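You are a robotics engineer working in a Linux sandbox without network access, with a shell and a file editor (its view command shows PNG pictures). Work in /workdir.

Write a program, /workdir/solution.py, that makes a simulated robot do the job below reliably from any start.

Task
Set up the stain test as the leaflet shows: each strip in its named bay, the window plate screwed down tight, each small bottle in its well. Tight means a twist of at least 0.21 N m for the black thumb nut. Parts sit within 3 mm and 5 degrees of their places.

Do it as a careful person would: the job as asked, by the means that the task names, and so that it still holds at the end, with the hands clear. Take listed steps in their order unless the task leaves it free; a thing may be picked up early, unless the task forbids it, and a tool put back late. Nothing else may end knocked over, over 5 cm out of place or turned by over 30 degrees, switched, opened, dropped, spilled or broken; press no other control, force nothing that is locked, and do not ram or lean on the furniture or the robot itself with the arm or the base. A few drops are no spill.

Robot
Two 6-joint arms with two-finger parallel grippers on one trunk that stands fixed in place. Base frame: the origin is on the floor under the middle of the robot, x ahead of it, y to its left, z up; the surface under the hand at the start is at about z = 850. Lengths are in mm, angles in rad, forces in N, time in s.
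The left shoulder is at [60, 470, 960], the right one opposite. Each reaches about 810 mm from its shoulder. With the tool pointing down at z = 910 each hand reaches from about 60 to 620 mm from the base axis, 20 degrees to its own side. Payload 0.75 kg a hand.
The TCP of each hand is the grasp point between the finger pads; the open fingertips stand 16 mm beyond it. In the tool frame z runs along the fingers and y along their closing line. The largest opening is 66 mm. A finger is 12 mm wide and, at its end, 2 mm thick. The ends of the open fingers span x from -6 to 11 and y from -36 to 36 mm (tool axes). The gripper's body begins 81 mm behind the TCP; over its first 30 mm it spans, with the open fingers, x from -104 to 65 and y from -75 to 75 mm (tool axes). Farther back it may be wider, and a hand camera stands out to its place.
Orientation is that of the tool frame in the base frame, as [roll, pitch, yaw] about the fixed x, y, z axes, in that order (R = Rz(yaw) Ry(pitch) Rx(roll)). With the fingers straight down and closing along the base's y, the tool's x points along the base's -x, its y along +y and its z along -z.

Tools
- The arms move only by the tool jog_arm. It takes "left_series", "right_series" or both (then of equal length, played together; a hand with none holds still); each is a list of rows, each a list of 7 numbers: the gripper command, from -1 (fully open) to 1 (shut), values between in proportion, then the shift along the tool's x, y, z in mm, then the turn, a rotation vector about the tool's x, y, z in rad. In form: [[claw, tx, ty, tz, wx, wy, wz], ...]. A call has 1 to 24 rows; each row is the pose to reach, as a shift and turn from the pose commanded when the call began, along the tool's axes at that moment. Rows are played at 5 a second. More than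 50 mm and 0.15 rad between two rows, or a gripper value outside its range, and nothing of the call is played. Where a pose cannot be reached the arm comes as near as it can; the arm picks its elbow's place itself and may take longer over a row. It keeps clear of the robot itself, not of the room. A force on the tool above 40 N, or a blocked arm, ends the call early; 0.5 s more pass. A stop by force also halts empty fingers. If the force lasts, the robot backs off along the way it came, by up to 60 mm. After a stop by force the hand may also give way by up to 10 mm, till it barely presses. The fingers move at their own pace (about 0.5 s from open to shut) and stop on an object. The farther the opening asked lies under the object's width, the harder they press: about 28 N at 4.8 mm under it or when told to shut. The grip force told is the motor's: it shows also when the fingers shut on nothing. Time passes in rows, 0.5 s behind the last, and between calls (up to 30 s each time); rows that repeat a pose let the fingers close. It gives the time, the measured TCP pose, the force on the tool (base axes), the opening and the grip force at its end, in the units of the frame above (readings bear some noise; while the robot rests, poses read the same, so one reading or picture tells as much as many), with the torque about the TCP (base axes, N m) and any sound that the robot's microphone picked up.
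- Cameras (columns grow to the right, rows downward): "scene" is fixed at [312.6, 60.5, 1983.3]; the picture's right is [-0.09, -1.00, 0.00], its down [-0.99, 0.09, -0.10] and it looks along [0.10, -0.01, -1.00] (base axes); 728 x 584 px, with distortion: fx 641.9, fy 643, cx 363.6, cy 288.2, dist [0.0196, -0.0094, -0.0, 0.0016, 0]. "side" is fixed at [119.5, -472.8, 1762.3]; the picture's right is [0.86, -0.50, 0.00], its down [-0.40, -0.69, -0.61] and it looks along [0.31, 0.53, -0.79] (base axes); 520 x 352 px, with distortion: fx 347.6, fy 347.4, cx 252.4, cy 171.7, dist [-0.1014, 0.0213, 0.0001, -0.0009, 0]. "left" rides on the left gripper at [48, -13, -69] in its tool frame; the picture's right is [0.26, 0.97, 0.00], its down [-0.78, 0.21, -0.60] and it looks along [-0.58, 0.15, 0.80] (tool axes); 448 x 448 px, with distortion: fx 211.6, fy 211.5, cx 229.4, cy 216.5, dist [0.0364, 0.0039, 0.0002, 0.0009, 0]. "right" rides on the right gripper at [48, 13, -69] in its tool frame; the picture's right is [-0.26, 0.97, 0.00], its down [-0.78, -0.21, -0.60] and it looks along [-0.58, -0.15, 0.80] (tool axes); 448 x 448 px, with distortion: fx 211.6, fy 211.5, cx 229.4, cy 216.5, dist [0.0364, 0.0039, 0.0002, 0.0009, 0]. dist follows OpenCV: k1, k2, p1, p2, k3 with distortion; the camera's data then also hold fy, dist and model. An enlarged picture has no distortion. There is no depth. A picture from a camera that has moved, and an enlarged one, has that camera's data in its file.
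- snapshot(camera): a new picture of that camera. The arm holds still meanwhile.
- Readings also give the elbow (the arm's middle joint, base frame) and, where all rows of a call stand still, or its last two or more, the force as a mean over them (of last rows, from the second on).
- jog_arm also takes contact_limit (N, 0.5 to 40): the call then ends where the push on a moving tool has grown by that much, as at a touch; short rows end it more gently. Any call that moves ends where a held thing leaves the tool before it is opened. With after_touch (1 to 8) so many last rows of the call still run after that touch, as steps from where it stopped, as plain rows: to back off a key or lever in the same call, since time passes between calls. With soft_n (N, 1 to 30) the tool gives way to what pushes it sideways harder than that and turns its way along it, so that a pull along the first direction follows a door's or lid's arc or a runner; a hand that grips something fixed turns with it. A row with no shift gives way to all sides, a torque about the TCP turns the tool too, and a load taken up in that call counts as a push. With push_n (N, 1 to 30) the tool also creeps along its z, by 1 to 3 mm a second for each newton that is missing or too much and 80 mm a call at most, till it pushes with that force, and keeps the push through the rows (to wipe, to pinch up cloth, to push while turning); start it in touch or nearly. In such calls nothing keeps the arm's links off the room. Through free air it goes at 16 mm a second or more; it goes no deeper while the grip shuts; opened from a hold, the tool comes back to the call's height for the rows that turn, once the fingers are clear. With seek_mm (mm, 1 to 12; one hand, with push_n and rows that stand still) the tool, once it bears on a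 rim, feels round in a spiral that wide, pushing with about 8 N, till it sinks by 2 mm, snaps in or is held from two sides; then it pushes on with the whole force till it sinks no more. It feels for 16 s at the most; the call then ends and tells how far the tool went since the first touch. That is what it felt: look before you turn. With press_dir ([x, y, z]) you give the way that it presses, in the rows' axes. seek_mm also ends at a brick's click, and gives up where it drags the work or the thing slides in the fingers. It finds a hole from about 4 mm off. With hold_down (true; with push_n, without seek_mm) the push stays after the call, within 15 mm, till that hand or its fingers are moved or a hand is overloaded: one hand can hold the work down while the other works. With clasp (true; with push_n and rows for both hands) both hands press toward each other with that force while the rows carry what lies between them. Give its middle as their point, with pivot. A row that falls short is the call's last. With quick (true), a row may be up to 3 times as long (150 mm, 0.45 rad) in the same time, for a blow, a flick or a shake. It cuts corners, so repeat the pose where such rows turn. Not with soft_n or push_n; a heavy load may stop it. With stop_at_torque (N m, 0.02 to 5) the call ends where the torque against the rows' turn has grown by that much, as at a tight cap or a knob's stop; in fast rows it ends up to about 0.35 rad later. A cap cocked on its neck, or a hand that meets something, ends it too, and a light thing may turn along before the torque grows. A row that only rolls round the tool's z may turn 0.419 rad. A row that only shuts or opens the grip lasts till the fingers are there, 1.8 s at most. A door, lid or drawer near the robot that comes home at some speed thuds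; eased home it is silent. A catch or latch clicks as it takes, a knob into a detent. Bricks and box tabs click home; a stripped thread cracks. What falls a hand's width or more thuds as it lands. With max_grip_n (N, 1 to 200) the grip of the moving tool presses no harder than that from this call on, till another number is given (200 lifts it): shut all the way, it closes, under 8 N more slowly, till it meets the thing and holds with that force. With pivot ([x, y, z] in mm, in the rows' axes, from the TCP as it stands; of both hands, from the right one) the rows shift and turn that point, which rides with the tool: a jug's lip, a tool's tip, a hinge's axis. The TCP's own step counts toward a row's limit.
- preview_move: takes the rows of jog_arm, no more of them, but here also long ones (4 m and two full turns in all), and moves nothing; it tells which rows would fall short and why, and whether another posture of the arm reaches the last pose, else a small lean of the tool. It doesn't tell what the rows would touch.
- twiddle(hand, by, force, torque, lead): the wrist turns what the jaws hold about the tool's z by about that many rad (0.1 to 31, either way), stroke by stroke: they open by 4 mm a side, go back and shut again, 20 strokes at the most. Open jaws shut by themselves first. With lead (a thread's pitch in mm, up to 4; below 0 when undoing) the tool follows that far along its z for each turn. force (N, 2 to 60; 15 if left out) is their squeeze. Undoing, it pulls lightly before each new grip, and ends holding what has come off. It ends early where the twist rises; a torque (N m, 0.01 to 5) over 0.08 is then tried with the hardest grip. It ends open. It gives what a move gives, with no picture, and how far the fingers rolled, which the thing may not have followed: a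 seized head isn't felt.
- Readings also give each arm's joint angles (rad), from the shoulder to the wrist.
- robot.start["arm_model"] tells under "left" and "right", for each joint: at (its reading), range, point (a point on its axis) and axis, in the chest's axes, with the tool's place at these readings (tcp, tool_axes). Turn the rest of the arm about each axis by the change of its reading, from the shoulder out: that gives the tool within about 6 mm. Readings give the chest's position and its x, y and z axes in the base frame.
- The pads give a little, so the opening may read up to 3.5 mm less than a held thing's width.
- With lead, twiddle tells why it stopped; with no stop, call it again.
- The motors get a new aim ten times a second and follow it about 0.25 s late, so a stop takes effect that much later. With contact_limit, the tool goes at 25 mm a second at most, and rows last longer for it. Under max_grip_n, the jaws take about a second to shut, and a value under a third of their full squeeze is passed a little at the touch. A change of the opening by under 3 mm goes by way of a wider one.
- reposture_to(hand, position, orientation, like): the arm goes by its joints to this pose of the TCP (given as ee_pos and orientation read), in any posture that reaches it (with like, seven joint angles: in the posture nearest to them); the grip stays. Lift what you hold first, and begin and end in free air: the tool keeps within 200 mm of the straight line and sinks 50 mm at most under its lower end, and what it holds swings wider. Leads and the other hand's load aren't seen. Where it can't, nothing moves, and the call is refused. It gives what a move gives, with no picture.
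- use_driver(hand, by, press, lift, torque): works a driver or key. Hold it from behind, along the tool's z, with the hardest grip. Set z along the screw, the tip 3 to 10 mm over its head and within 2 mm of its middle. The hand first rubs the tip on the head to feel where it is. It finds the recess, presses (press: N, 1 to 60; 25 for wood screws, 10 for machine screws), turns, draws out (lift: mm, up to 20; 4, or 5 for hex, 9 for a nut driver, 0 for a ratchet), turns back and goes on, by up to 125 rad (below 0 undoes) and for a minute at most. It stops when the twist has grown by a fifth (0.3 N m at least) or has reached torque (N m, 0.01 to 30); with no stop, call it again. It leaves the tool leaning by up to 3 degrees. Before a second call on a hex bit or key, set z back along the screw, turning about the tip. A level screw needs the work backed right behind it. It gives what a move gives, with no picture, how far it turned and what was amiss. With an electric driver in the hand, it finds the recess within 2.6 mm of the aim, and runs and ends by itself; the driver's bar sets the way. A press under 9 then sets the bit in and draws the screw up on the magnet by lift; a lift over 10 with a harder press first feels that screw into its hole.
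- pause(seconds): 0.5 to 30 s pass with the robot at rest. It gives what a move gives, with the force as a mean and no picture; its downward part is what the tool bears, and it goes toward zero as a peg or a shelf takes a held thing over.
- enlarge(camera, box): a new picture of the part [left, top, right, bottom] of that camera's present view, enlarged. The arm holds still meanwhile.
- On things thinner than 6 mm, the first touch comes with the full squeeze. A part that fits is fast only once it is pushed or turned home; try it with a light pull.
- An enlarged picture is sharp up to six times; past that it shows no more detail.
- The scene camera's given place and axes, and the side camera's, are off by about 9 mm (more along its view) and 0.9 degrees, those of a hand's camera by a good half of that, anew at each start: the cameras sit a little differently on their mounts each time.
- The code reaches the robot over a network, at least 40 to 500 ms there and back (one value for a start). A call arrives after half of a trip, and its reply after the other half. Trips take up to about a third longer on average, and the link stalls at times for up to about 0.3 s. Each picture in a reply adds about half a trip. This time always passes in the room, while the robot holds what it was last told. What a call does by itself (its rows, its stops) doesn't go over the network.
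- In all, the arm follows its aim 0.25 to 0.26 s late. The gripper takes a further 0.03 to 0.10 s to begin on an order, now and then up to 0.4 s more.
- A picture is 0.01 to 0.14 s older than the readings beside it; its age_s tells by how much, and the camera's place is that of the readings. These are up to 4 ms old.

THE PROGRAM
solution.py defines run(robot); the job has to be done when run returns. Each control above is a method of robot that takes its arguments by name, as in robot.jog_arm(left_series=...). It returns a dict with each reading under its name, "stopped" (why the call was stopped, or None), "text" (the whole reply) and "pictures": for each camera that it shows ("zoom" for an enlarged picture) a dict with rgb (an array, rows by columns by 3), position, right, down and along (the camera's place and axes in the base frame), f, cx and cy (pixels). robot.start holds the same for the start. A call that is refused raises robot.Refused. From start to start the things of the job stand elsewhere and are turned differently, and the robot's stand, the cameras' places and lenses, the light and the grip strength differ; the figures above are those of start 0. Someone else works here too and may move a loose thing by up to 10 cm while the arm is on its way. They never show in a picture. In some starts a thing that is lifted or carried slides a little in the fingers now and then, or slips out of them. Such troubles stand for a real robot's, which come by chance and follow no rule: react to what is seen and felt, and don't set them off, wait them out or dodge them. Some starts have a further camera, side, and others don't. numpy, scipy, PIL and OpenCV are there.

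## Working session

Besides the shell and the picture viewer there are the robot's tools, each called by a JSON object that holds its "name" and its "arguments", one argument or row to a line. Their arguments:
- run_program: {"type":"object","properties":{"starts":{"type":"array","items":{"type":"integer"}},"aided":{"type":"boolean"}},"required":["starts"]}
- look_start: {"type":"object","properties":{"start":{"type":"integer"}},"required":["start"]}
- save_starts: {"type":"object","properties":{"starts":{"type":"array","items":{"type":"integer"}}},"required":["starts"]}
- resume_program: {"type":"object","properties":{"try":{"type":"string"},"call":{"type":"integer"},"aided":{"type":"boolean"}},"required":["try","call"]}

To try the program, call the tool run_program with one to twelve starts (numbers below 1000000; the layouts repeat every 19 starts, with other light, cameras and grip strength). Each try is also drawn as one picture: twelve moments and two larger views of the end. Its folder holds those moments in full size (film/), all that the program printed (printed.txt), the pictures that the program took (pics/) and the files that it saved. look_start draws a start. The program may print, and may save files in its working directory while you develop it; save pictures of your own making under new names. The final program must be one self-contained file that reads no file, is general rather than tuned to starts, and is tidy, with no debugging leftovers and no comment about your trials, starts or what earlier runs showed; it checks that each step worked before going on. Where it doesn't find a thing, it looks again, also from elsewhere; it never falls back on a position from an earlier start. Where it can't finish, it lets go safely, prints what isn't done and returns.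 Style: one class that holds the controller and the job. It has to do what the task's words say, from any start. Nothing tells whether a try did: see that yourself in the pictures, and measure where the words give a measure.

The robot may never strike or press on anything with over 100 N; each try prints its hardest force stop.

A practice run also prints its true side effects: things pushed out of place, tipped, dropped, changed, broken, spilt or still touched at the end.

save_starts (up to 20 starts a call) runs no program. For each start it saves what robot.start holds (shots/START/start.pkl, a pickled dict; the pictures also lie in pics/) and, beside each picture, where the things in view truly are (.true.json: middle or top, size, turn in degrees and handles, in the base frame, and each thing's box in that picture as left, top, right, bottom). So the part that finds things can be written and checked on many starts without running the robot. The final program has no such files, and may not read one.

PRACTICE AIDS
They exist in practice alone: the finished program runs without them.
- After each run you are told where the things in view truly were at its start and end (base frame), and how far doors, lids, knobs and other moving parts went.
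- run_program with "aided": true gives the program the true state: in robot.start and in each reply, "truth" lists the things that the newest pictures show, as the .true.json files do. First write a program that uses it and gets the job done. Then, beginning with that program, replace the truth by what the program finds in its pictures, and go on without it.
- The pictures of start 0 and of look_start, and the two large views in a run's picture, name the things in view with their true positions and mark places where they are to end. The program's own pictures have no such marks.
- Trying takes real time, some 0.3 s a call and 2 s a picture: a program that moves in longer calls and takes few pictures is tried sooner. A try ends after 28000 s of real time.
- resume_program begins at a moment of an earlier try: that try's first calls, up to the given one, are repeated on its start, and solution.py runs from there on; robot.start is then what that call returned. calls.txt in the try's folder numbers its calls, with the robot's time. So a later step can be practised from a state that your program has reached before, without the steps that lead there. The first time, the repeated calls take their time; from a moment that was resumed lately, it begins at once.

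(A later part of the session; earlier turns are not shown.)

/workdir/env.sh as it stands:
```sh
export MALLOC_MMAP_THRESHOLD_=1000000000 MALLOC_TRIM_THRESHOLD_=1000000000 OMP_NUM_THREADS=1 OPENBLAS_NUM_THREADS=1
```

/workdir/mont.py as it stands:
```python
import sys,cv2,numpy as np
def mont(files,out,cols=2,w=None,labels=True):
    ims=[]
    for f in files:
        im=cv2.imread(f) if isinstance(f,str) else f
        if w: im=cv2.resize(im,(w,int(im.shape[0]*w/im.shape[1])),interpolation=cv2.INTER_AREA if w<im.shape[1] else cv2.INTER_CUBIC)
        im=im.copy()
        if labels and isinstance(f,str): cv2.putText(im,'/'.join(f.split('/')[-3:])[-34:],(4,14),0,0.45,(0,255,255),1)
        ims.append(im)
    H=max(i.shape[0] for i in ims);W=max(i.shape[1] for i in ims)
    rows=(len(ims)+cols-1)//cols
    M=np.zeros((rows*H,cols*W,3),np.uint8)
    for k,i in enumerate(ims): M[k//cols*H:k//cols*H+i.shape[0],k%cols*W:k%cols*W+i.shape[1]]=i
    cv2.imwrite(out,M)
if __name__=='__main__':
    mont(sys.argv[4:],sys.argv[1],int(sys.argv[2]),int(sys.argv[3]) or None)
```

```bash
cd /workdir; cat src/z_wrap.py; cat src/h5_screw.py; cat sc.sh; sh sc.sh 034 201 96 108 | cut -c1-260
```

```text
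# ======== development only
import pickle,time,sys
np.set_printoptions(precision=1,suppress=True,linewidth=200)
def fmt(t): return np.r_[t[:3],t[3:]/DEG]
_fit=fit; LAST=[None]; SHARES=[]
def fit(views,bodies,others,centre,cov,tries=3):
    r=_fit(views,bodies,others,centre,cov,tries); LAST[0]=(r,views[0],[(s,r.D@p) for s,p in bodies],others,views[0].pose.copy()); SHARES.append('%.2f'%r.share); return r
class Dev(StainTest):
    n=0; truth={}; depth=0; cap=3000; alltruth=[]
    def say(s,*a): print('#%d t%.0f'%(s.n,s.reading['time']),' '*s.depth,*a)
    def call(s,name,**k):
        s.n+=1; held=[(a,a.load) for a in s.arms if a.load]
        if s.n>s.cap or s.reading['time']>1.9*s.cap: raise SystemError('call cap')
        try: r=super().call(name,**k)
        except Setback:
            for a,t in held:
                if not a.load: s.fell=s.tool(a)@a.in_hand; s.say('FELL',t.name,s.fell[:3,3]-np.r_[s.plank.pose[:2,3],850])
            raise
        if name=='snapshot' and k['camera']=='scene': s.alltruth=r.get('truth',[])
        for t in r.get('truth',[]): s.truth[t['name']+('%d'%(t['centre'][2]>900)+'LR'[int(t['centre'][1]<s.plank.pose[1,3])] if 'nut' in t['name'] and s.plank.pose is not None else '')]=t
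        x=[l for l in r['text'].split('\n') if not l.startswith(('left_','right_','chest','time','taken','truth','stops so far')) and 'joints allow' not in l and 'of its own' not in l]
        if x: s.say('   |',' | '.join(x)[:250])
        return r
    def true(s,t):
        w=t.name.split(); w=w[0] if w[-1] in('strip','bottle') else 'window' if w[-1]=='plate' else w[-1]
        c=[x for k,x in s.truth.items() if w in k]
        if not c or 'stain test plank' not in s.truth: return ''
        if s.pose_of(t) is None: return ''
        p=s.pose_of(t); x=min(c,key=lambda x:norm(np.array(x['centre'])-p[:3,3])); P=s.truth['stain test plank']
        return 'TRUE %s y%d t%d'%((np.array(x['centre'])-[*P['centre'][:2],850]).astype(int).tolist(),x['yaw'],x['tilt'])
    def snap(s,tag,k=1.3):
        r,v,B,O,pose=LAST[0]; keep=v.pose; v.pose=pose
        im=cv2.resize(v.rgb[...,::-1],None,fx=k,fy=k,interpolation=cv2.INTER_CUBIC); t0=time.process_time()
        e=outline_samples(v,B,O,250)
        if len(e.points):
            o,m,_,_=find_edges(v,e,np.eye(4),4)
            for p,oo,mm in zip(project(v,e.points)[0],o,m):
                cv2.circle(im,tuple(int(x) for x in np.round(((p+.5)*k-.5)*16)),18,(0,255,0) if abs(oo)<1.3 and mm>2 else (0,0,255),-1,cv2.LINE_AA,4)
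        v.pose=keep; cv2.imwrite('d%03d_%s.jpg'%(s.n,tag.split()[0]),im)
    def res(s): r=LAST[0][0]; return '%s sh%.2f n%d'%(fmt(r.twist),r.share,r.count)
    def observe(s,arm,view,thing,cov):
        ok=super().observe(arm,view,thing,cov); s.say('see',thing.name[:7],s.res(),'' if ok else 'FAIL'); s.snap(thing.name); return ok
    def see_fingers(s,arm):
        super().see_fingers(arm); s.say('FINGERS',fmt(gap(arm.given_mount,arm.mount)),s.res())
    def see_load(s,arm,view):
        ok=super().see_load(arm,view); s.say('load',s.res(),'' if ok else 'FAIL'); s.snap('load'); return ok
    def search(s,view,tint,thing,others):
        p=super().search(view,tint,thing,others)
        if p is None or thing.pose is None or norm((p-thing.pose)[:3,3])>3: s.say('search',thing.name[:7],None if p is None else (p[:3,3],round(yaw_of(p)/DEG),round(tilt_of(p)/DEG)),'sh%.2f'%LAST[0][0].share)
        return p
    def best_pose(s,thing,guesses,views,view,marks):
        t0=time.process_time(); sc,p=super().best_pose(thing,guesses,views,view,marks)
        s.say('INSPECT',thing.name,len(guesses),len(views),'sc%.2f ->'%sc,None if p is None else (apply(p,thing.centre)-np.r_[s.plank.pose[:2,3],850],round(yaw_of(p)/DEG),round(tilt_of(p)/DEG)),'%.1fs'%(time.process_time()-t0))
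        slim=lambda v: v and Record(**{**vars(v),'smooth':None})
        pickle.dump(dict(poses=[t.pose for t in s.loose],mounted=[t.mounted for t in s.loose],plank=s.plank.pose,rest=s.rest.pose,bench=s.bench[0][1],bare=s.bare.astype(np.float16),before=slim(s.orderly_sight),earlier=getattr(thing,'orderly_pose',None),scene=slim(view),views=[slim(v) for v in views],marks=marks.astype(np.float16),idx=[t is thing for t in s.loose].index(True),truth=s.alltruth,at=apply(guesses[0],thing.centre),result=p,last=s.lastpose,fell=getattr(s,'fell',None)),open('case%04d.pkl'%s.n,'wb'))
        return sc,p
    def track_down(s,thing,view,tint):
        s.say('TRACK',thing.name); s.dump('track'); s.lastpose=thing.pose
        try: super().track_down(thing,view,tint)
        finally: s.say('TRACKED',thing.name,thing.mounted,s.true(thing) if thing.pose is not None else None)
    def plan(s,thing,ends):
        t0=time.process_time(); c=super().plan(thing,ends)
        s.say('PLAN',thing.name,c and '%s n%d c%.1f lean %.0f off %.0f to %s'%(c.arm.hand+' WIN'*bool(abs(c.grasp[0,1])>.9 and thing is s.plate),c.count,c.total,(180-tilt_of(c.grasp)/DEG)*np.sign(c.grasp[0,2]),apply(c.grasp,[4.8,0,9])[0],c.target[:3,3]),'%.1fs'%(time.process_time()-t0))
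        return c
    def settle(s,arm,T,**k):
        n=s.n; super().settle(arm,T,**k); s.say('settle',s.n-n,fmt(gap(s.tool(arm),T)),'bias',(arm.bias*1000).round().astype(int))
    def swing(s,arm,ps):
        try: super().swing(arm,ps)
        finally: s.say('swing',arm.hand,len(ps),'miss',(1000*(ps[-1]-s.joints(arm.hand))).round().astype(int))
    def nip(s,arm,poses):
        n=s.n; s.log=[]; r=super().nip(arm,poses); s.say('NIP',r,'lean %.0f'%(180-tilt_of(poses[0])/DEG),' '.join(s.log)); return r
    def line(s,arm,*p,**k):
        r=super().line(arm,*p,**k)
        if k.get('free')==False:
            x='%.2f/%.1f'%(s.reading[arm.hand+'_moment'][2],s.opening(arm)); s.log=getattr(s,'log',[])+[x]
            if 'stop_at_torque' in k: s.say('stroke',r,x,fmt(gap(s.tool(arm),p[-1]))[[0,1,2,5]])
        return r
    def screw(s,nut,t):
        try: super().screw(nut,t)
        finally: s.say('SCREW','%.2f'%nut.turns,nut.tight,s.true(nut))
    def plan_strokes(s,nut):
        p=super().plan_strokes(nut); s.say('PLAN strokes',p.arm.hand,'lean %.0f arc %.0f'%(180-tilt_of(p.grasp)/DEG,(p.first-p.last)/DEG)); return p
    def grip(s,arm,o):
        super().grip(arm,o); s.say('grip',o,s.opening(arm),s.reading[arm.hand+'_grasp_force'])
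    def misfit(s,t,pose):
        m=super().misfit(t,pose); s.say('MISFIT',t.name[:7],'%.1f %.1f'%m,s.true(t)); return m
    def judge_seat(s,t,views):
        SHARES.clear()
        try: return super().judge_seat(t,views)
        finally: s.say('SEAT',len(views),t.name,t.mounted,s.res(),' '.join(SHARES),s.true(t)); s.snap('seat')
    def plan_drag(s,t,way):
        p=super().plan_drag(t,way); s.say('DRAG',t.name,len(way),way[-1],'%s lean %.0f'%(p[0].hand,180-tilt_of(p[1])/DEG),'goal',t.pose[:3,3]+way[-1]-np.r_[s.plank.pose[:2,3],850]); return p
    def move_neighbour(s,t,e): s.say('NEIGHBOUR',t.name); super().move_neighbour(t,e)
    def tighten(s):
        s.dump('tighten'); super().tighten()
    def survey(s):
        super().survey(); s.dump('survey')
    def dump(s,tag):
        pickle.dump({k:v for k,v in s.__dict__.items() if k not in('robot','reading','orderly_sight',)},open('s%03d.pkl'%s.n,'wb')); s.say('STATE',tag)
    @classmethod
    def resumed(c,robot,path):
        s=c.__new__(c); s.__dict__.update(pickle.load(open(path,'rb'))); s.robot,s.reading=robot,robot.start; return s
def run(robot):
    import contextlib,traceback
    with open('log.txt','w',buffering=1) as f, contextlib.redirect_stdout(f):
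        err=''
        try: experiment(robot)
        except Exception: err=traceback.format_exc(); print(err)
    print('\n'.join(err.split('\n')[-5:])[-300:])
class Butter(Dev):
    """Practice only: lets each thing fall once on its way, to try the recovery."""
    cap=900
    def do_job(s):
        s.rng=np.random.default_rng(int(abs(s.reading['left_ee_pos'][0]*10)+abs(s.reading['right_ee_pos'][1]*1000))); s.todo=list(s.loose); s.armed=False
        s.screwed_down=True; s.given_up=[]; n=Counter()
        while steps:=[p for p in s.steps_left() if n[p[0]]<5]:
            try: steps[0][1]()
            except Setback as e:
                print('Trying again:',e); n[steps[0][0]]+=1
                if n[steps[0][0]]==5: print('Giving up:',steps[0][0])
                with suppress(Setback): s.recover()
        s.withdraw(); print('LEFT',[w for w,_ in s.steps_left()])
    def hover(s,arm,target):
        s.armed=any(arm.load is t for t in s.todo) and s.rng.random()<0.8
        try: super().hover(arm,target)
        finally: s.armed=False
    def send(s,arm,aims,hold=1,**k):
        if s.armed and arm.load and len(aims)>3:
            t=arm.load; s.armed=False; s.todo=[x for x in s.todo if x is not t]
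            super().send(arm,aims[:int(s.rng.uniform(0.15,0.98)*len(aims))+1],hold=0)
            s.fell=s.pose_of(t); s.say('DROP',t.name,s.fell[:3,3]-np.r_[s.plank.pose[:2,3],850],round(tilt_of(s.pose_of(t))/DEG)); fell=s.fell
            s.robot.jog_arm(**{arm.hand+'_series':[[-1,0,0,0,0,0,0]]*2}); s.n+=1
            g=arm.grip; arm.grip=-1; arm.load=None; s.rise(arm,70); arm.load=t; arm.grip=g
            try: s.send(arm,[],hold=4)
            finally: s.fell=fell
            return False
        return super().send(arm,aims,hold,**k)
class Gap(Dev):
    """Practice only: drops things into awkward places, to try the recovery."""
    cap=560
    def drop(s,t,end):
        for _ in range(4):
            s.survey()
            try:
                c=s.carry(t,[s.plank.pose@end])
                if not c.last: s.set_down(c.arm,c.target); continue
                arm=c.arm; T=c.target@inv(arm.in_hand); s.travel(arm,motor_angles(arm,T))
            except Setback as e:
                print('no drop',e); s.recover(); s.clear_hands(); return
            s.say('DROP',t.name,s.pose_of(t)[:3,3]-np.r_[s.plank.pose[:2,3],850]); arm.load=None; s.grip(arm,66); s.rise(arm,60); t.doubtful=True; return
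    def steps_left(s):
        L=super().steps_left(); return [x for x in L if 'calib' in x[0] or 'strip' in x[0] or 'plate is not in' in x[0]]
    def bring(s,t):
        rng=np.random.default_rng(int(abs(s.robot.start['left_ee_pos'][0]*10)+abs(s.robot.start['right_ee_pos'][1]*1000)))
        if (t is s.strips[0] or t is s.plate) and not hasattr(t,'dropped'):
            t.dropped=True; u=rng.uniform(-1,1,6)[3*(t is s.plate):]
            s.drop(t,flat(-104+5*u[0],(60 if t is s.plate else 90)*u[1],55,np.pi/2+u[2]*(3 if t is s.plate else 8)*DEG))
        super().bring(t)

    # ------------------------------------------------------------ screwing

    def plan_strokes(self, nut):
        """The arm, the grasp and the first and last heading for the best clockwise strokes on a nut."""
        headings = -np.arange(40) * FLAT / 4
        T = np.array([flat(*nut.pose[:3, 3], heading) for heading in headings])[:, None] @ nut.grasps
        best, least = None, np.inf
        for arm in self.arms:
            cost, q = strain(arm, T), motor_angles(arm, T)
            possible = np.isfinite(cost)
            if not possible.any():
                continue
            cost[possible] += crowding(arm, T[possible], NUT_OPENING, self.obstacles(arm, nut), lifts=[0])
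            effort = np.abs(np.roll(q, -1, 0) - q) / (FLAT / 4)
            cost = np.where(effort.max(-1) < 3, cost + 2 * effort[..., :5].max(-1), np.inf)
            for first, flats in product(range(40), range(1, 6)):
                total = cost[np.arange(first - 1, first + 4 * flats + 1) % 40].max(0) + 8 / flats
                if total.min() < least:
                    least = total.min()
                    best = Record(arm=arm, grasp=nut.grasps[total.argmin()], first=headings[first],
                                  last=headings[first] - flats * FLAT)
        if best is None:
            raise Setback("no arm can turn the thumb nut")
        return best

    def nip(self, arm, poses):
        """Turns the held nut on in small steps. It is tight once the twist is reached or forces the jaws apart."""
        narrowest, friction = self.opening(arm), 0.06 + 0.25 * (np.pi - tilt_of(poses[0]))
        for T in poses:
            self.line(arm, T, step=30, free=False)
            twist = self.reading[arm.hand + "_moment"][2] - friction
            narrowest = min(narrowest, self.opening(arm))
            if twist > TIGHT or (twist > TIGHT / 2 and self.opening(arm) > narrowest + 0.6):
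                return True
        return False

    def screw(self, nut, turns):
        """Screws a nut down, stroke by stroke, till it has made so many turns in all or is tight."""
        for arm in self.arms:
            self.park(arm)
        plan = self.plan_strokes(nut)
        arm, arm.grip = plan.arm, grip_for(NUT_OPENING)
        at = lambda heading: flat(*nut.pose[:3, 3], heading) @ plan.grasp
        arc = lambda a, b, step: [at(h) for h in np.linspace(a, b, int(abs(b - a) / step) + 2)[1:]]
        now = lambda near: near + wrap(yaw_of(self.tool(arm) @ inv(plan.grasp)) - near)
        on_flats = lambda: plan.first + 6 * DEG - (plan.first + 6 * DEG - yaw_of(nut.pose)) % FLAT
        self.travel(arm, motor_angles(arm, standoff(arm, at(on_flats()))))
        self.see_plank(arm)
        self.settle(arm, self.raised(arm, at(on_flats()), 20), mm=2, deg=1, tries=2)
        for stroke in range(150):
            start = on_flats()
            if stroke % 4 == 0:
                self.settle(arm, at(start), mm=1.5, deg=0.8)
                self.see_plank(arm)
                self.settle(arm, at(start), mm=1.5, deg=0.8)
            self.grip(arm, 0)
            if abs(self.opening(arm) - nut.size[1]) > 3.5:
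                nut.mounted = nut.turns > 1
                raise Setback("the fingers did not close on the thumb nut")
            nut.tight = nut.tight and self.nip(arm, arc(start, start - 12 * DEG, 3.1 * DEG))
            way = arc(now(start), min(plan.last, now(start)), 0.14)
            if not nut.tight and self.line(arm, *way, step=30, free=False, stop_at_torque=0.25):
                reached = now((start + plan.last) / 2)
                nut.tight = self.nip(arm, arc(reached, max(reached - 24 * DEG, plan.last - 9 * DEG), 3.1 * DEG))
            end = now((start + plan.last) / 2)
            nut.turns += (start - end) / (2 * np.pi)
            nut.pose = flat(*nut.pose[:2, 3], TABLE + max(PLATE_TOP, STUD_TOP - NUT_DROP - THREAD_PITCH * nut.turns), end)
            self.grip(arm, NUT_OPENING)
            if nut.tight or nut.turns >= turns:
                break
            self.line(arm, *arc(end, on_flats(), 0.14), step=30)
        self.rise(arm)

    def tighten(self):
        """Runs one nut nearly down, so that the plate can't tip; then tightens both in turn till one no longer gives."""
        self.survey()
        if not all(nut.mounted for nut in self.nuts):
            return
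        if not any(nut.tight for nut in self.nuts) and self.nuts[0].turns < RUN_DOWN:
            self.screw(self.nuts[0], RUN_DOWN)
        for nut in self.nuts[::-1] * 4:
            before = nut.turns
            self.screw(nut, max(before + 1, RUN_DOWN + 2.5))
            if not nut.tight:
                raise Setback("a thumb nut does not get tight")
            if nut.turns - before < 0.07 and all(nut.tight for nut in self.nuts):
                self.screwed_down = True
                return
        raise Setback("the thumb nuts keep giving")
# sc.sh RUN START fromCall toCall : log lines by call number
awk -v a=$3 -v b=$4 '/^#/{n=substr($1,2)+0} n>=a&&n<=b' runs/$1_start$2/log.txt | sed -E 's/ +/ /g; s/\[ /[/g; s/the commanded pose is now the measured one//; s/\(the readings are from after the stop\)//' | grep -v 'STATE' | cut -c1-${W:-150}
#98 t199 swing left 1 miss [-3 4 5 3 -5 -5]
#99 t199 see pine st [0. -0.3 0.1 -0. -0.1 0.1] sh1.00 n99 
#101 t202 settle 2 [-1.6 -0.2 -1. 0.2 0. 0.1] bias [0 -23 -8 0 7 -2]
#103 t205 | stopped in row 2 (left hand): the force on the tool passed its limit at 40 N ; 
Trying again: the left arm was stopped: stopped in row 2 (left hand): the force on the tool passed its limit at 40 N ; .
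```

```bash
cd /workdir; ls runs/034_start201 | head -30; grep -nE '^ *(9[6-9]|10[0-6])[ :.]' runs/034_start201/calls.txt | cut -c1-400; W=220 sh sc.sh 034 201 85 125; cat src/d_arm.py
```

```text
calls.txt
case0061.pkl
case0223.pkl
d012_plank.jpg
d015_plank.jpg
d018_plank.jpg
d025_plank.jpg
d028_plank.jpg
d031_plank.jpg
d038_plastic.jpg
d041_plastic.jpg
d045_load.jpg
d056_plank.jpg
d059_plank.jpg
d065_plastic.jpg
d069_plastic.jpg
d073_load.jpg
d076_load.jpg
d078_load.jpg
d078_plank.jpg
d085_load.jpg
d085_plank.jpg
d091_plank.jpg
d091_seat.jpg
d099_pine.jpg
d114_pine.jpg
d118_pine.jpg
d122_load.jpg
d126_load.jpg
d128_load.jpg
96:96 191.9 s reposture_to
97:97 196.8 s jog_arm
98:98 198.6 s jog_arm
99:99 199.0 s snapshot
100:100 200.7 s jog_arm
101:101 201.9 s jog_arm
102:102 203.8 s jog_arm
103:103 205.2 s jog_arm
104:104 207.1 s pause
105:105 208.2 s reposture_to
106:106 209.4 s jog_arm
#85 t174 see plank [0. 0.2 -0.1 -0. 0. 0. ] sh0.89 n61 
#85 t174 load [1.3 -0. 1.4 0.1 -0.9 -0. ] sh0.85 n78 
#85 t174 MISFIT plastic 1.7 -0.5 TRUE [1, 74, 53] y90 t0
#87 t178 grip 60.0 60.3 0.0
#91 t182 see plank [0.4 0.1 -0.2 0. -0. 0.1] sh0.97 n269 
#91 t182 MISFIT plastic 0.6 0.2 TRUE [1, 74, 53] y90 t0
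#91 t182 SEAT 1 plastic strip True [-0.1 -0.7 0.5 -0.1 -0.1 0.2] sh0.99 n57 1.00 0.50 0.91 0.88 0.81 0.85 0.99 TRUE [1, 74, 53] y90 t0
#93 t189 swing left 1 miss [-5 30 4 3 -2 -3]
#95 t189 PLAN pine strip left n1 c6.7 lean -30 off -0 to [452.9 -9. 890. ] 0.3s
#98 t199 swing left 1 miss [-3 4 5 3 -5 -5]
#99 t199 see pine st [0. -0.3 0.1 -0. -0.1 0.1] sh1.00 n99 
#101 t202 settle 2 [-1.6 -0.2 -1. 0.2 0. 0.1] bias [0 -23 -8 0 7 -2]
#103 t205 | stopped in row 2 (left hand): the force on the tool passed its limit at 40 N ; 
Trying again: the left arm was stopped: stopped in row 2 (left hand): the force on the tool passed its limit at 40 N ; .
#110 t219 swing left 1 miss [-7 9 6 1 1 -3]
#111 t219 search pine st (array([422.9, 355.6, 850. ]), -51, 0) sh1.00
#111 t219 PLAN pine strip left n1 c6.8 lean -30 off -0 to [452.9 -9. 890. ] 0.4s
#113 t227 swing left 1 miss [-6 -7 -1 2 -1 -3]
#114 t227 see pine st [0.2 0.1 -0.2 -0. -0.1 0.1] sh1.00 n99 
#115 t229 settle 1 [-0.2 -1.2 2.3 -0.1 -0.3 -0.1] bias [0 -21 -6 -1 3 -2]
#117 t232 settle 2 [1.4 0.5 1.1 -0. -0.4 -0.1] bias [-1 -22 -6 0 -1 -4]
#118 t232 see pine st [0.2 -0.1 0.2 0.1 0. 0.1] sh1.00 n93 
#119 t235 grip 0 49.3 20.3
#122 t238 load [-0. -0. -0.2 0.1 -0. -0. ] sh1.00 n79 
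#122 t238 PLAN pine strip left n1 c6.1 lean -30 off -1 to [452.9 -9. 890. ] 0.1s
#125 t247 swing left 2 miss [0 -1 -9 0 2 7]

# ---------------------------------------------------------------- the arms

HANDS = ("left", "right")
SIDE = dict(left=1, right=-1)
SHOULDER = {hand: np.array([60.0, 470 * side, 960]) for hand, side in SIDE.items()}
UPPER_ARM, CRANK, FOREARM, TOOL_LENGTH = np.hypot(60, 300), np.arctan2(60, 300), 300.0, 199.7
JOINT_LOW = np.array([-2.6, -1.7, CRANK + 0.3, -2.6, 0.2, -2.9])
JOINT_HIGH = np.array([2.6, 1.18, 2.9, 2.6, 2.1, 2.9])
DOWN = np.diag([-1.0, 1, -1])
OPENING = 66.0


def grip_for(opening):
    return float(np.clip(1 - 2 * opening / OPENING, -1, 1))


def turns(axis, angles):
    """Rotation matrices about x, y or z (axis 0, 1 or 2) for an array of angles."""
    c, s, i, j = np.cos(angles), np.sin(angles), (axis + 1) % 3, (axis + 2) % 3
    R = np.zeros(np.shape(angles) + (3, 3))
    R[..., axis, axis], R[..., i, i], R[..., j, j], R[..., j, i], R[..., i, j] = 1, c, c, s, -s
    return R


def chain(hand, q):
    """Tool pose, crook of the upper arm, elbow, wrist and joint axes at the joint angles q (one set or many)."""
    a, b, c, d, e, f = np.moveaxis(np.asarray(q, float), -1, 0)
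    waist = turns(2, a)
    forearm = waist @ turns(1, b + c)
    rolled = forearm @ turns(2, d)
    R = rolled @ turns(1, e) @ turns(2, f)
    crook = SHOULDER[hand] + UPPER_ARM * np.cos(CRANK) * (waist @ turns(1, b))[..., 2]
    elbow = SHOULDER[hand] + UPPER_ARM * (waist @ turns(1, b + CRANK))[..., 2]
    wrist = elbow + FOREARM * forearm[..., 2]
    tool = np.zeros(R.shape[:-2] + (4, 4))
    tool[..., :3, :3], tool[..., :3, 3], tool[..., 3, 3] = R, wrist + TOOL_LENGTH * R[..., 2], 1
    axes = [waist[..., 2], waist[..., 1], waist[..., 1], forearm[..., 2], rolled[..., 1], R[..., 2]]
    return Record(tool=tool, crook=crook, elbow=elbow, wrist=wrist, axes=axes)


def forward(hand, q):
    return chain(hand, q).tool


def inverse(hand, T):
    """Joint angles, elbow up, for one tool pose or many; out of reach the arm comes out straight."""
    w = T[..., :3, 3] - TOOL_LENGTH * T[..., :3, 2] - SHOULDER[hand]
    a = np.arctan2(w[..., 1], w[..., 0])
    bend = np.arccos(np.clip(((w ** 2).sum(-1) - UPPER_ARM ** 2 - FOREARM ** 2) / (2 * UPPER_ARM * FOREARM), -1, 1))
    b = (np.arctan2(np.hypot(w[..., 0], w[..., 1]), w[..., 2]) - CRANK
         - np.arctan2(FOREARM * np.sin(bend), UPPER_ARM + FOREARM * np.cos(bend)))
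    M = np.swapaxes(turns(2, a) @ turns(1, b + bend + CRANK), -1, -2) @ T[..., :3, :3]
    return np.stack([a, b, bend + CRANK, np.arctan2(M[..., 1, 2], M[..., 0, 2]),
                     np.arccos(np.clip(M[..., 2, 2], -1, 1)), np.arctan2(M[..., 2, 1], -M[..., 2, 0])], -1)


def leeway(q):
    """How far each joint is from the nearer end of its range."""
    return np.minimum(q - JOINT_LOW, JOINT_HIGH - q)


def jacobian(hand, q):
    c = chain(hand, q)
    points = [SHOULDER[hand], SHOULDER[hand], c.elbow, c.wrist, c.wrist, c.wrist]
    return np.stack([np.concatenate([np.cross(axis, c.tool[..., :3, 3] - p), axis], -1)
                     for axis, p in zip(c.axes, points)], -1)


# An arm's errors: joint zeros, sag, the shoulder's pose, the hand's pose on the wrist, and what is left near by.
ZEROS, SAG, FOOT, WRIST, LOCAL = (slice(i, i + 6) for i in range(0, 30, 6))
ERROR_SPREAD = np.r_[[2 * DEG] * 6, [1 * DEG] * 6, 20, 20, 10, [1.2 * DEG] * 3, [2] * 3, [1 * DEG] * 3,
                     [1] * 3, [0.3 * DEG] * 3]


def sag(hand, q):
    """How much each joint gives under gravity for a unit of its sag term."""
    return jacobian(hand, q)[..., 2, :] * [0, 1 / 500, 1 / 300, 1 / 200, 1 / 200, 0]


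def true_tool(arm, q):
    """Where the tool really is when the motors read q."""
    e, hand = arm.errors, arm.hand
    T = forward(hand, q + e[ZEROS] + sag(hand, q) * e[SAG])
    return shifted(motion(e[FOOT], SHOULDER[hand]) @ T @ motion(e[WRIST], np.zeros(3)), *np.split(e[LOCAL], 2))


def motor_angles(arm, T, rounds=2):
    """The motor readings at which the tool really is at T; with no rounds the sag is left out."""
    e, hand = arm.errors, arm.hand
    T = inv(motion(e[FOOT], SHOULDER[hand])) @ shifted(T, *np.split(-e[LOCAL], 2)) @ inv(motion(e[WRIST], np.zeros(3)))
    q = unsagged = inverse(hand, T) - e[ZEROS]
    for _ in range(rounds):
        q = unsagged - sag(hand, q) * e[SAG]
    return q


def error_effects(arm, q):
    """The twist of the tool for a unit of each error."""
    J, T = jacobian(arm.hand, q), forward(arm.hand, q)
    return np.hstack([J, J * sag(arm.hand, q), move_twist(SHOULDER[arm.hand], T[:3, 3]),
                      np.kron(np.eye(2), T[:3, :3]), np.eye(6)])
```

```bash
cd /workdir; ls runs/034_start201 | grep -v '^d[0-9]' | grep -v '^s[0-9]' | head -30; grep -n 'pine' runs/034_start201/log.txt | head -8 | cut -c1-200; ls runs/034_start201/pics | sed -n 1,60p | tr '\n' ' '
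```

```text
calls.txt
case0061.pkl
case0223.pkl
film
film.png
log.txt
pics
printed.txt
solution.py
8:#7 t18  search pine st (array([410.4, 407.1, 850. ]), -49, 0) sh1.00
79:#95 t189  PLAN pine strip left n1 c6.7 lean -30 off -0 to [452.9  -9.  890. ] 0.3s
81:#99 t199  see pine st [ 0.  -0.3  0.1 -0.  -0.1  0.1] sh1.00 n99 
86:#111 t219  search pine st (array([422.9, 355.6, 850. ]), -51, 0) sh1.00
88:#111 t219  PLAN pine strip left n1 c6.8 lean -30 off -0 to [452.9  -9.  890. ] 0.4s
90:#114 t227  see pine st [ 0.2  0.1 -0.2 -0.  -0.1  0.1] sh1.00 n99 
93:#118 t232  see pine st [ 0.2 -0.1  0.2  0.1  0.   0.1] sh1.00 n93 
96:#122 t238  PLAN pine strip left n1 c6.1 lean -30 off -1 to [452.9  -9.  890. ] 0.1s
000_left.json 000_left.png 000_right.json 000_right.png 000_scene.json 000_scene.png 000_side.json 000_side.png 009_scene.json 009_scene.png 015_left.json 015_left.png 016_left.json 016_left.png 019_left.json 019_left.png 023_left.json 023_left.png 031_right.json 031_right.png 032_right.json 032_right.png 035_right.json 035_right.png 039_right.json 039_right.png 043_scene.json 043_scene.png 048_left.json 048_left.png 052_left.json 052_left.png 057_left.json 057_left.png 067_scene.json 067_scene.png 071_left.json 071_left.png 074_left.json 074_left.png 083_left.json 083_left.png 087_left.json 087_left.png 092_left.json 092_left.png 096_left.json 096_left.png 098_left.json 098_left.png 106_left.json 106_left.png 113_left.json 113_left.png 117_scene.json 117_scene.png 118_scene.json 118_scene.png 122_left.json 122_left.png 
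```

```bash
cd /workdir; . ./env.sh; ls runs/034_start201/pics | grep png | sed -n 27,40p | tr '\n' ' '; cat runs/034_start201/printed.txt | tail -30 | cut -c1-200; rm -f v/a.png; python mont.py v/a.png 3 430 runs/034_start201/pics/118_scene.png runs/034_start201/pics/122_left.png $(ls runs/034_start201/pics/*scene.png | awk -F/ '{n=$4+0} n>122' | head -1)
```

```text
113_left.png 117_scene.png 118_scene.png 122_left.png 136_scene.png 139_left.png 144_left.png 148_left.png 153_left.png 155_left.png 164_left.png 170_left.png 174_scene.png 175_scene.png 
```

View /workdir/v/a.png

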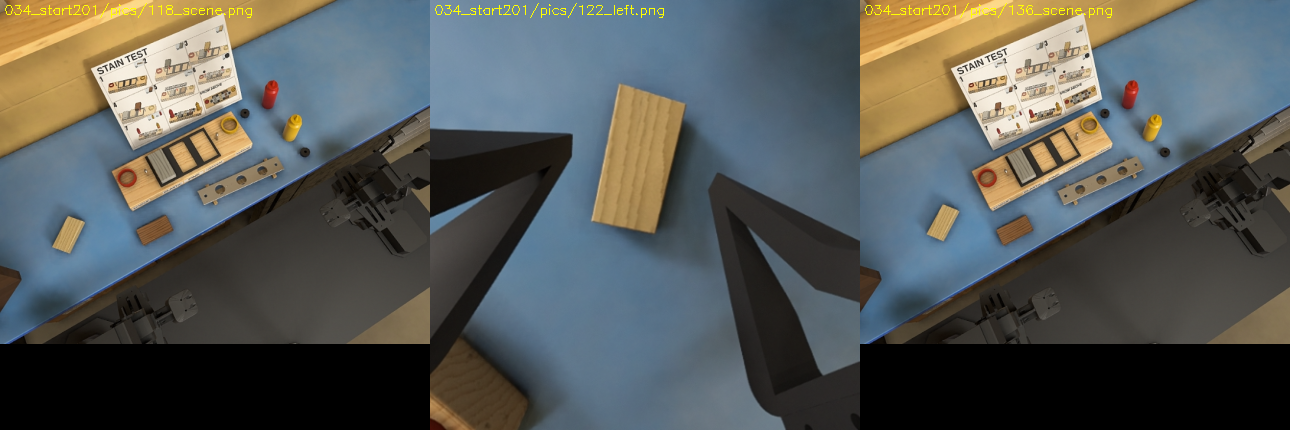

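```bash
cd /workdir; grep -h -B4 -E 'Trying again: the .* is not where it was' runs/02[2-5]_start*/log.txt runs/03[0-4]_start*/log.txt | grep -vE 'STATE|^--' | sed -E 's/ +/ /g' | cut -c1-110 | tail -70; grep -nE 'RISE|BACK_OFF' src/f_room.py src/a_geom.py | head; cat src/f_room.py
```

```text
Trying again: the pine strip is not where it was
#199 t461 see pine st [ 8.3 14. -1.4 0.1 0.1 3.2] sh0.59 n29 
#199 t461 PLAN pine strip left n1 c7.5 lean 35 off -14 to [455.3 -6.9 890. ] 0.5s
#202 t469 swing left 1 miss [ 0 -1 2 1 -3 -4]
#203 t469 see pine st [11. -8.2 -0.7 -0.1 0.1 2.8] sh0.53 n9 FAIL
Trying again: the pine strip is not where it was
#223 t526 see pine st [19. -9.9 4.1 -0.6 -0.3 0.7] sh0.90 n18 
#223 t526 PLAN pine strip left n1 c13.2 lean 45 off -14 to [455.2 -7.1 890. ] 0.4s
#225 t531 swing left 2 miss [ 1 -1 -3 1 -4 -3]
#226 t531 see pine st [ 8.1 5.1 -0.4 -0. -0. 1.7] sh0.74 n8 FAIL
Trying again: the pine strip is not where it was
#266 t536 PLAN window plate None 0.3s
#266 t536 DRAG window plate 4 [-9. 9. 0.] left lean 0 goal [-117.1 187.4 0. ]
#268 t558 swing left 1 miss [ 2 -5 7 -1 -10 0]
#269 t558 see window [-2.2 -0.6 0.3 -0.1 0. 1.1] sh0.49 n137 FAIL
Trying again: the window plate is not where it was.
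#285 t592 PLAN window plate None 0.4s
#285 t592 DRAG window plate 4 [-9. 0. 0.] left lean 0 goal [-117.6 178.4 0. ]
#287 t614 swing left 1 miss [ 7 -6 -7 -3 -5 3]
#288 t614 see window [-1.6 -0.3 0.1 0. 0. 0.5] sh0.51 n128 FAIL
Trying again: the window plate is not where it was.
#304 t648 PLAN window plate None 0.3s
#304 t648 DRAG window plate 4 [-9. 0. 0.] left lean 0 goal [-117.6 178.4 0. ]
#306 t669 swing left 1 miss [ 5 -6 -3 -3 -3 2]
#307 t669 see window [-1.6 -0.6 0.2 -0. 0. 0.7] sh0.50 n130 FAIL
Trying again: the window plate is not where it was.
#323 t704 PLAN window plate None 0.3s
#323 t704 DRAG window plate 4 [-9. 0. 0.] left lean 0 goal [-117.6 178.4 0. ]
#325 t725 swing left 1 miss [ 3 -4 4 -1 -6 -1]
#326 t725 see window [-1.7 -0.7 0.2 -0. 0. 0.6] sh0.49 n135 FAIL
Trying again: the window plate is not where it was.
#342 t759 PLAN window plate None 0.4s
#342 t759 DRAG window plate 4 [-9. 0. 0.] left lean 0 goal [-117.6 178.5 0. ]
#344 t780 swing left 1 miss [ 3 -5 -2 2 -9 -2]
#345 t780 see window [-1.7 -0.4 -0. 0. 0. 0.6] sh0.51 n130 FAIL
Trying again: the window plate is not where it was.
#361 t814 PLAN window plate None 0.4s
#361 t814 DRAG window plate 4 [-9. 0. 0.] left lean 0 goal [-117.6 178.5 0. ]
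#363 t835 swing left 1 miss [-1 -4 4 0 -8 -5]
#364 t835 see window [-1.4 -0.9 0.1 -0. -0. 0.7] sh0.48 n132 FAIL
Trying again: the window plate is not where it was.
#380 t869 PLAN window plate None 0.4s
#380 t869 DRAG window plate 4 [-9. 0. 0.] left lean 0 goal [-117.6 178.4 0. ]
#382 t890 swing left 1 miss [ 3 -2 1 -2 -9 0]
#383 t890 see window [-2.1 -0.6 0.1 -0. 0. 0.6] sh0.50 n134 FAIL
Trying again: the window plate is not where it was.
#88 t172 PLAN plastic strip left n1 c3.8 lean 15 off -14 to [458.6 37.3 890. ] 0.7s
#90 t191 swing left 1 miss [ 5 1 -3 -6 3 7]
#91 t191 see plastic [0. 0. 0. 0. 0. 0.] sh0.00 n0 FAIL
Trying again: the plastic strip is not where it was.
#106 t220 PLAN plastic strip left n1 c3.8 lean 15 off -14 to [458.6 37.4 890. ] 0.6s
#108 t238 swing left 1 miss [ 4 -2 10 -7 -14 8]
#109 t238 see plastic [0. 0. 0. 0. 0. 0.] sh0.00 n0 FAIL
Trying again: the plastic strip is not where it was.
#124 t266 PLAN plastic strip left n1 c3.8 lean 15 off -14 to [458.6 37.4 890. ] 0.6s
#126 t283 swing left 1 miss [ 3 -1 4 -4 -11 4]
#127 t283 see plastic [0. 0. 0. 0. 0. 0.] sh0.00 n0 FAIL
Trying again: the plastic strip is not where it was.
#142 t311 PLAN plastic strip left n1 c3.8 lean 15 off -14 to [458.5 37.4 890. ] 0.6s
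#144 t328 swing left 1 miss [ 4 -5 9 -3 -15 8]
#145 t328 see plastic [0. 0. 0. 0. 0. 0.] sh0.00 n0 FAIL
Trying again: the plastic strip is not where it was.
#160 t356 PLAN plastic strip left n1 c3.8 lean 15 off -14 to [458.5 37.5 890. ] 0.5s
#162 t373 swing left 1 miss [ 0 2 -12 3 5 3]
#163 t373 see plastic [0. 0. 0. 0. 0. 0.] sh0.00 n0 FAIL
Trying again: the plastic strip is not where it was.
#178 t401 PLAN plastic strip left n1 c3.8 lean 15 off -14 to [458.5 37.5 890. ] 0.6s
#180 t419 swing left 1 miss [ 2 1 1 1 -10 2]
#181 t419 see plastic [0. 0. 0. 0. 0. 0.] sh0.00 n0 FAIL
Trying again: the plastic strip is not where it was.
src/f_room.py:5:RISE, BACK_OFF = 35.0, 35.0
src/f_room.py:68:def standoff(arm, T, back=BACK_OFF):
src/f_room.py:70:    T = shifted(T, RISE * UP + back * unit(UP - T[:3, 2]))
src/f_room.py:89:    cost[possible] = (cost[possible] + strain(arm, shifted(T[possible], RISE * UP))) / 2
src/f_room.py:93:def crowding(arm, T, opening, obstacles, lifts=(0, RISE / 2, RISE), leave=0.0):

# ---------------------------------------------------------------- room and reach

ROOMY = 40.0
RISE, BACK_OFF = 35.0, 35.0
EXTRA_CARRY, USUAL_CROWDING = 7.0, 0.7


def finger_balls():
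    u, v, w = (a.reshape(-1, 1) for a in np.meshgrid(np.linspace(0, 1, 5), [0, 1], np.linspace(0, 1, 9) ** 1.3))
    across = lambda c: (1 - v) * ((1 - u) * c[0] + u * c[1]) + v * ((1 - u) * c[3] + u * c[2])
    return (1 - w) * across(FINGER_TIP) + w * across(FINGER_BASE)


FINGER_BALLS = finger_balls()
FINGERS = slice(0, 2 * len(FINGER_BALLS))
BODY = slice(FINGERS.stop, None)


def arm_balls(arm, q, T, opening, load=np.zeros((0, 3))):
    """Balls that cover an arm, its hand and points of its load, for many postures: centres and radii."""
    body = ([[x, y, -95, 26] for x in (-22, 6) for y in np.linspace(-48, 48, 5)]
            + [[x, y, z, 13] for x in (-30, -8, 14) for y in (-67, 67) for z in (-87, -104)]
            + [[x, y, z, 30] for x in (-85, -58) for y in (-10, 10) for z in (-112, -130)]
            + [[x, side * (opening / 2 + 15), -65, 18] for x in (-11, 9) for side in (1, -1)]
            + [[52, -13 * SIDE[arm.hand], -86, 19], [32, -13 * SIDE[arm.hand], -95, 18]]
            + [[0, 0, -140, 42], [0, 0, -170, 42], [0, 0, -TOOL_LENGTH, 42]])
    points = np.vstack(both_fingers(FINGER_BALLS, opening) + [load])
    local = np.vstack([np.c_[points, np.full(len(points), 2.0)], body])
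    hand = local[:, :3] @ np.swapaxes(T[:, :3, :3], 1, 2) + T[:, None, :3, 3]
    wrist, c, foot = hand[:, -1:], chain(arm.hand, q + arm.errors[ZEROS]), motion(arm.errors[FOOT], SHOULDER[arm.hand])
    forearm = wrist + (apply(foot, c.elbow)[:, None] - wrist) * np.linspace(0, 1, 7)[1:, None]
    centres = np.concatenate([hand, forearm, apply(foot, c.crook)[:, None]], 1)
    return centres, np.r_[local[:, 3], 40, 36, 36, 40, 52, 60, 78]


def gaps(centres, radii, obstacles):
    """How far each ball is, up to ROOMY, from the table and from obstacles (shape, pose and margin)."""
    points, radii = centres.reshape(-1, 3), np.broadcast_to(radii, centres.shape[:-1]).ravel()
    room = np.minimum(points[:, 2] - TABLE - radii, ROOMY)
    low, high = points.min(0) - radii.max() - ROOMY, points.max(0) + radii.max() + ROOMY
    for shape, pose, margin in obstacles:
        for part in shape:
            centre, extent = apply(pose, part.centre), np.abs(pose[:3, :3]) @ part.half + margin
            if (centre + extent < low).any() or (centre - extent > high).any():
                continue
            near = np.arange(len(points))
            for axis in (2, 1, 0):
                near = near[np.abs(points[near, axis] - centre[axis]) < extent[axis] + radii[near] + ROOMY]
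            local = (points[near] - centre) @ pose[:3, :3]
            out = np.abs(local) - part.half
            if part.round:
                out = np.c_[np.hypot(local[:, 0], local[:, 1]) - part.half[0], out[:, 2]]
            distance = norm(np.maximum(out, 0), axis=1) + np.minimum(out.max(1), 0)
            close = distance < 8
            for walls in (hole[hole[:, 2] == 0] for hole in part.holes):
                in_hole = -((local[close] + part.centre) @ walls[:, :3].T + walls[:, 3]).max(1)
                distance[close] = np.maximum(distance[close], np.minimum(in_hole, 8))
            room[near] = np.minimum(room[near], distance - radii[near] - margin)
    return room.reshape(centres.shape[:-1])


def overlap(thing, pose, others):
    """The share of a thing that would, at a pose, lie inside the table or the main parts of other things."""
    return (gaps(apply(pose, thing.core), np.zeros(1), [(other.shape[:1], other.pose, 0) for other in others]) < -1).mean()


def standoff(arm, T, back=BACK_OFF):
    """Where the tool comes from, and goes back to, when it works at T: above it, back along the fingers, in reach."""
    T = shifted(T, RISE * UP + back * unit(UP - T[:3, 2]))
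    poses = np.array([shifted(T, way * unit((SHOULDER[arm.hand] - T[:3, 3]) * [1, 1, 0])) for way in range(0, 80, 4)])
    return poses[(leeway(motor_angles(arm, poses))[:, 2] > 0.15).argmax()]


def strain(arm, T):
    """How awkward tool poses are for an arm: leaning, stretched or near a joint's end; inf where out of reach."""
    q = motor_angles(arm, T, rounds=0)
    left = leeway(q)
    cost = ((np.pi - tilt_of(T)) / (25 * DEG)) ** 2 + 0.05 * (q[..., 3] ** 2 + q[..., 5] ** 2)
    cost += (np.maximum([0.3, 0.3, 0.6, 0.3, 0.3, 0.3] - left, 0) ** 2).sum(-1) / 0.25 ** 2
    return np.where(left.min(-1) > 0.05, cost, np.inf)


def work_strain(arm, T):
    """The strain of going down to tool poses from above."""
    cost, possible = np.full(T.shape[:-2], np.inf), (T[..., 2, 2] < -0.25) & (np.abs(T[..., 2, 1]) < 0.6)
    cost[possible] = strain(arm, T[possible])
    possible = np.isfinite(cost)
    cost[possible] = (cost[possible] + strain(arm, shifted(T[possible], RISE * UP))) / 2
    return cost


def crowding(arm, T, opening, obstacles, lifts=(0, RISE / 2, RISE), leave=0.0):
    """How closely the arm passes obstacles at and above tool poses; inf where a margin falls short by over leave."""
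    poses = np.concatenate([shifted(T, lift * UP) for lift in lifts])
    centres, radii = arm_balls(arm, motor_angles(arm, poses, rounds=0), poses, opening)
    room = np.where(centres[..., 2] > TABLE + 1.5, gaps(centres, radii, obstacles), -ROOMY)
    room = room.reshape(len(lifts), len(T), -1).min(0)
    closeness = np.minimum(room[:, FINGERS].min(1) / 1.3, room[:, BODY].min(1) / 6)
    cost = 2.5 * np.exp(-np.maximum(closeness, 0)) + 4 * np.maximum(-closeness, 0)
    return np.where((room.min(1) > -leave) & (room[:, FINGERS].min(1) > -4), cost, np.inf)


def cheapest_chain(costs, paid, ends, spots, stops=3):
    """The cheapest chain of carries to one of the ends, with at most so many stops at spots.

    costs tells what it costs to work at each node in each way (an arm and a grasp), paid what holding the thing in
    each way has cost so far. Gives the total and, for each carry, its way and the node where it ends."""
    arrival = costs + paid
    end, way = np.unravel_index(arrival[ends].argmin(), (len(ends), len(paid)))
    total, carries = arrival[ends[end], way], [(way, ends[end])]
    if stops and len(spots):
        departure = costs[spots] + arrival[spots].min(1, keepdims=True) + EXTRA_CARRY
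        longer, later = cheapest_chain(costs, departure.min(0), ends, spots, stops - 1)
        spot = spots[departure[:, later[0][0]].argmin()]
        if longer < total:
            total, carries = longer, [(arrival[spot].argmin(), spot)] + later
    return total, carries
```

```bash
cd /workdir; for f in runs/02[0-5]_start*/log.txt; do grep -H -B3 -E 'Trying again: the (.* is not where it was|fingers did not|.*stopped)' $f | grep -vE 'STATE|^--' | sed -E 's/ +/ /g; s/runs.//; s/.log.txt//' | cut -c1-130; done | tail -60
```

```text
023_start6-#54 t106 see pine st [-0.7 1.2 -0. 0.1 -0.1 -0.2] sh1.00 n105 
023_start6-#57 t109 settle 3 [-11.6 4.1 4.4 3.2 2.3 1.2] bias [-11 -5 -60 4 60 -10]
023_start6-#58 t111 | stops so far: 1, the hardest at 44 N | stopped in row 5 (left hand): the force on the tool passed its limit 
023_start6:Trying again: the left arm was stopped: stopped in row 5 (left hand): the force on the tool passed its limit at 44 N (t
023_start6-#130 t219 grip 0 49.3 33.2
023_start6-#131 t220 | stops so far: 1, the hardest at 44 N
023_start6-#132 t223 | stops so far: 1, the hardest at 44 N | stopped in row 5 (left hand): the held thing left the tool; the comm
023_start6:Trying again: the left arm was stopped: stopped in row 5 (left hand): the held thing left the tool; the commanded pose 
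023_start6-#146 t244 grip 0 49.2 32.8
023_start6-#147 t245 | stops so far: 1, the hardest at 44 N
023_start6-#148 t247 | stops so far: 1, the hardest at 44 N | stopped in row 5 (left hand): the held thing left the tool; the comm
023_start6:Trying again: the left arm was stopped: stopped in row 5 (left hand): the held thing left the tool; the commanded pose 
023_start8-#126 t198 settle 1 [-0.4 -0.2 0.8 0. -0. -0.1] bias [ 0 -27 1 -1 -7 1]
023_start8-#127 t200 grip 0 49.6 21.8
023_start8-#129 t204 | stopped in row 5 (right hand): the held thing left the tool; the commanded pose is now the measured one
023_start8:Trying again: the right arm was stopped: stopped in row 5 (right hand): the held thing left the tool; the commanded pos
023_start8-#137 t214 PLAN composite strip right n1 c2.5 lean 10 off -14 to [463.1 -93.3 890. ] 0.5s
023_start8-#138 t222 swing right 1 miss [-1 3 -2 0 -2 -1]
023_start8-#139 t222 see composi [ 0.3 -5.8 0.2 -0.1 0.1 -0.5] sh0.44 n45 FAIL
023_start8:Trying again: the composite strip is not where it was.
023_start8-#146 t231 PLAN composite strip right n1 c2.5 lean 10 off -14 to [463.1 -93.3 890. ] 0.4s
023_start8-#147 t239 swing right 1 miss [ 3 -5 9 -3 -11 1]
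023_start8-#148 t239 see composi [ 0.5 -5.6 0.2 -0.1 0.1 -0.5] sh0.46 n46 FAIL
023_start8:Trying again: the composite strip is not where it was.
023_start8-#155 t248 PLAN composite strip right n1 c2.5 lean 10 off -14 to [463.1 -93.3 890. ] 0.6s
023_start8-#156 t256 swing right 1 miss [ 2 3 -4 -5 -5 2]
023_start8-#157 t256 see composi [ 0.2 -6. 0. -0.1 0.1 -0.7] sh0.45 n45 FAIL
023_start8:Trying again: the composite strip is not where it was.
023_start8-#164 t265 PLAN composite strip right n1 c2.5 lean 10 off -14 to [463.1 -93.3 890. ] 0.4s
023_start8-#165 t272 swing right 1 miss [ 0 1 -2 -1 -3 -5]
023_start8-#166 t272 see composi [ 0. -5.9 0.2 -0.1 0.1 -0.6] sh0.45 n45 FAIL
023_start8:Trying again: the composite strip is not where it was.
023_start8-#173 t282 PLAN composite strip right n1 c2.5 lean 10 off -14 to [463.1 -93.3 890. ] 0.4s
023_start8-#174 t289 swing right 1 miss [ 0 -9 22 -4 -19 1]
023_start8-#175 t289 see composi [ 0.5 -5.2 0.3 -0.1 0.1 -0.5] sh0.43 n44 FAIL
023_start8:Trying again: the composite strip is not where it was.
023_start8-#182 t298 PLAN composite strip right n1 c2.5 lean 10 off -14 to [463.1 -93.3 890. ] 0.4s
023_start8-#183 t305 swing right 1 miss [ 2 -6 11 -3 -15 -5]
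023_start8-#184 t305 see composi [ 0.2 -5.5 0.2 -0.1 0.1 -0.6] sh0.43 n44 FAIL
023_start8:Trying again: the composite strip is not where it was.
025_start0-#173 t238 load [ 0. -0. -0. 0. -0.1 0. ] sh0.90 n49 
025_start0-#177 t242 settle 4 [ 0.3 -0.4 2.3 0.2 -0. 0. ] bias [ -2 -31 -6 -2 -2 0]
025_start0-#179 t246 | stopped in row 9 (right hand): the force on the tool passed its limit at 40 N (the readings are from after 
025_start0:Trying again: the right arm was stopped: stopped in row 9 (right hand): the force on the tool passed its limit at 40 N 
025_start10-#40 t73 settle 3 [ 0.4 -1.6 2.1 -0.1 -0.2 -0.3] bias [ -2 -26 -8 2 5 1]
025_start10-#43 t77 settle 3 [-0.7 1.1 -5.6 -0.3 1.1 -0.2] bias [ 5 -10 -4 -9 0 15]
025_start10-#44 t77 see plastic [14.7 6.9 -0. 0. -0.2 -2.3] sh0.30 n23 FAIL
025_start10:Trying again: the plastic strip is not where it was.
025_start12-#37 t74 settle 1 [ 1. 1.2 -0.6 0. -0.4 0.1] bias [ 3 -20 0 0 -7 0]
025_start12-#38 t75 settle 1 [-0.3 -0.5 -0.6 0.2 0.2 -0. ] bias [ 0 -18 0 3 -7 -5]
025_start12-#39 t75 see plastic [ 0.7 -2.8 0.1 -0. -0. -0.1] sh0.04 n4 FAIL
025_start12:Trying again: the plastic strip is not where it was.
025_start5-#148 t264 | the left upper arm leant on something, up to 17 N
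025_start5-#149 t267 | the left upper arm leant on something, up to 15 N | stopped in row 4 (left hand): the force on the tool pas
025_start5-#149 t267 swing left 4 miss [-690 -400 659 -475 -524 1582]
025_start5:Trying again: the left arm was stopped: stopped in row 4 (left hand): the force on the tool passed its limit at 40 N (t
025_start6-#303 t418 settle 2 [ 1.1 -0.1 -1.4 -0.2 -0.1 0.4] bias [ 3 -26 -7 1 -1 -3]
025_start6-#304 t420 settle 1 [-1. -0.3 -0.6 -0.2 0. 0.1] bias [ 3 -28 -3 -2 -2 -2]
025_start6-#305 t420 see thumb n [ 0.1 0.1 0. -0. 0. -0. ] sh0.00 n0 FAIL
025_start6:Trying again: the thumb nut is not where it was.
```

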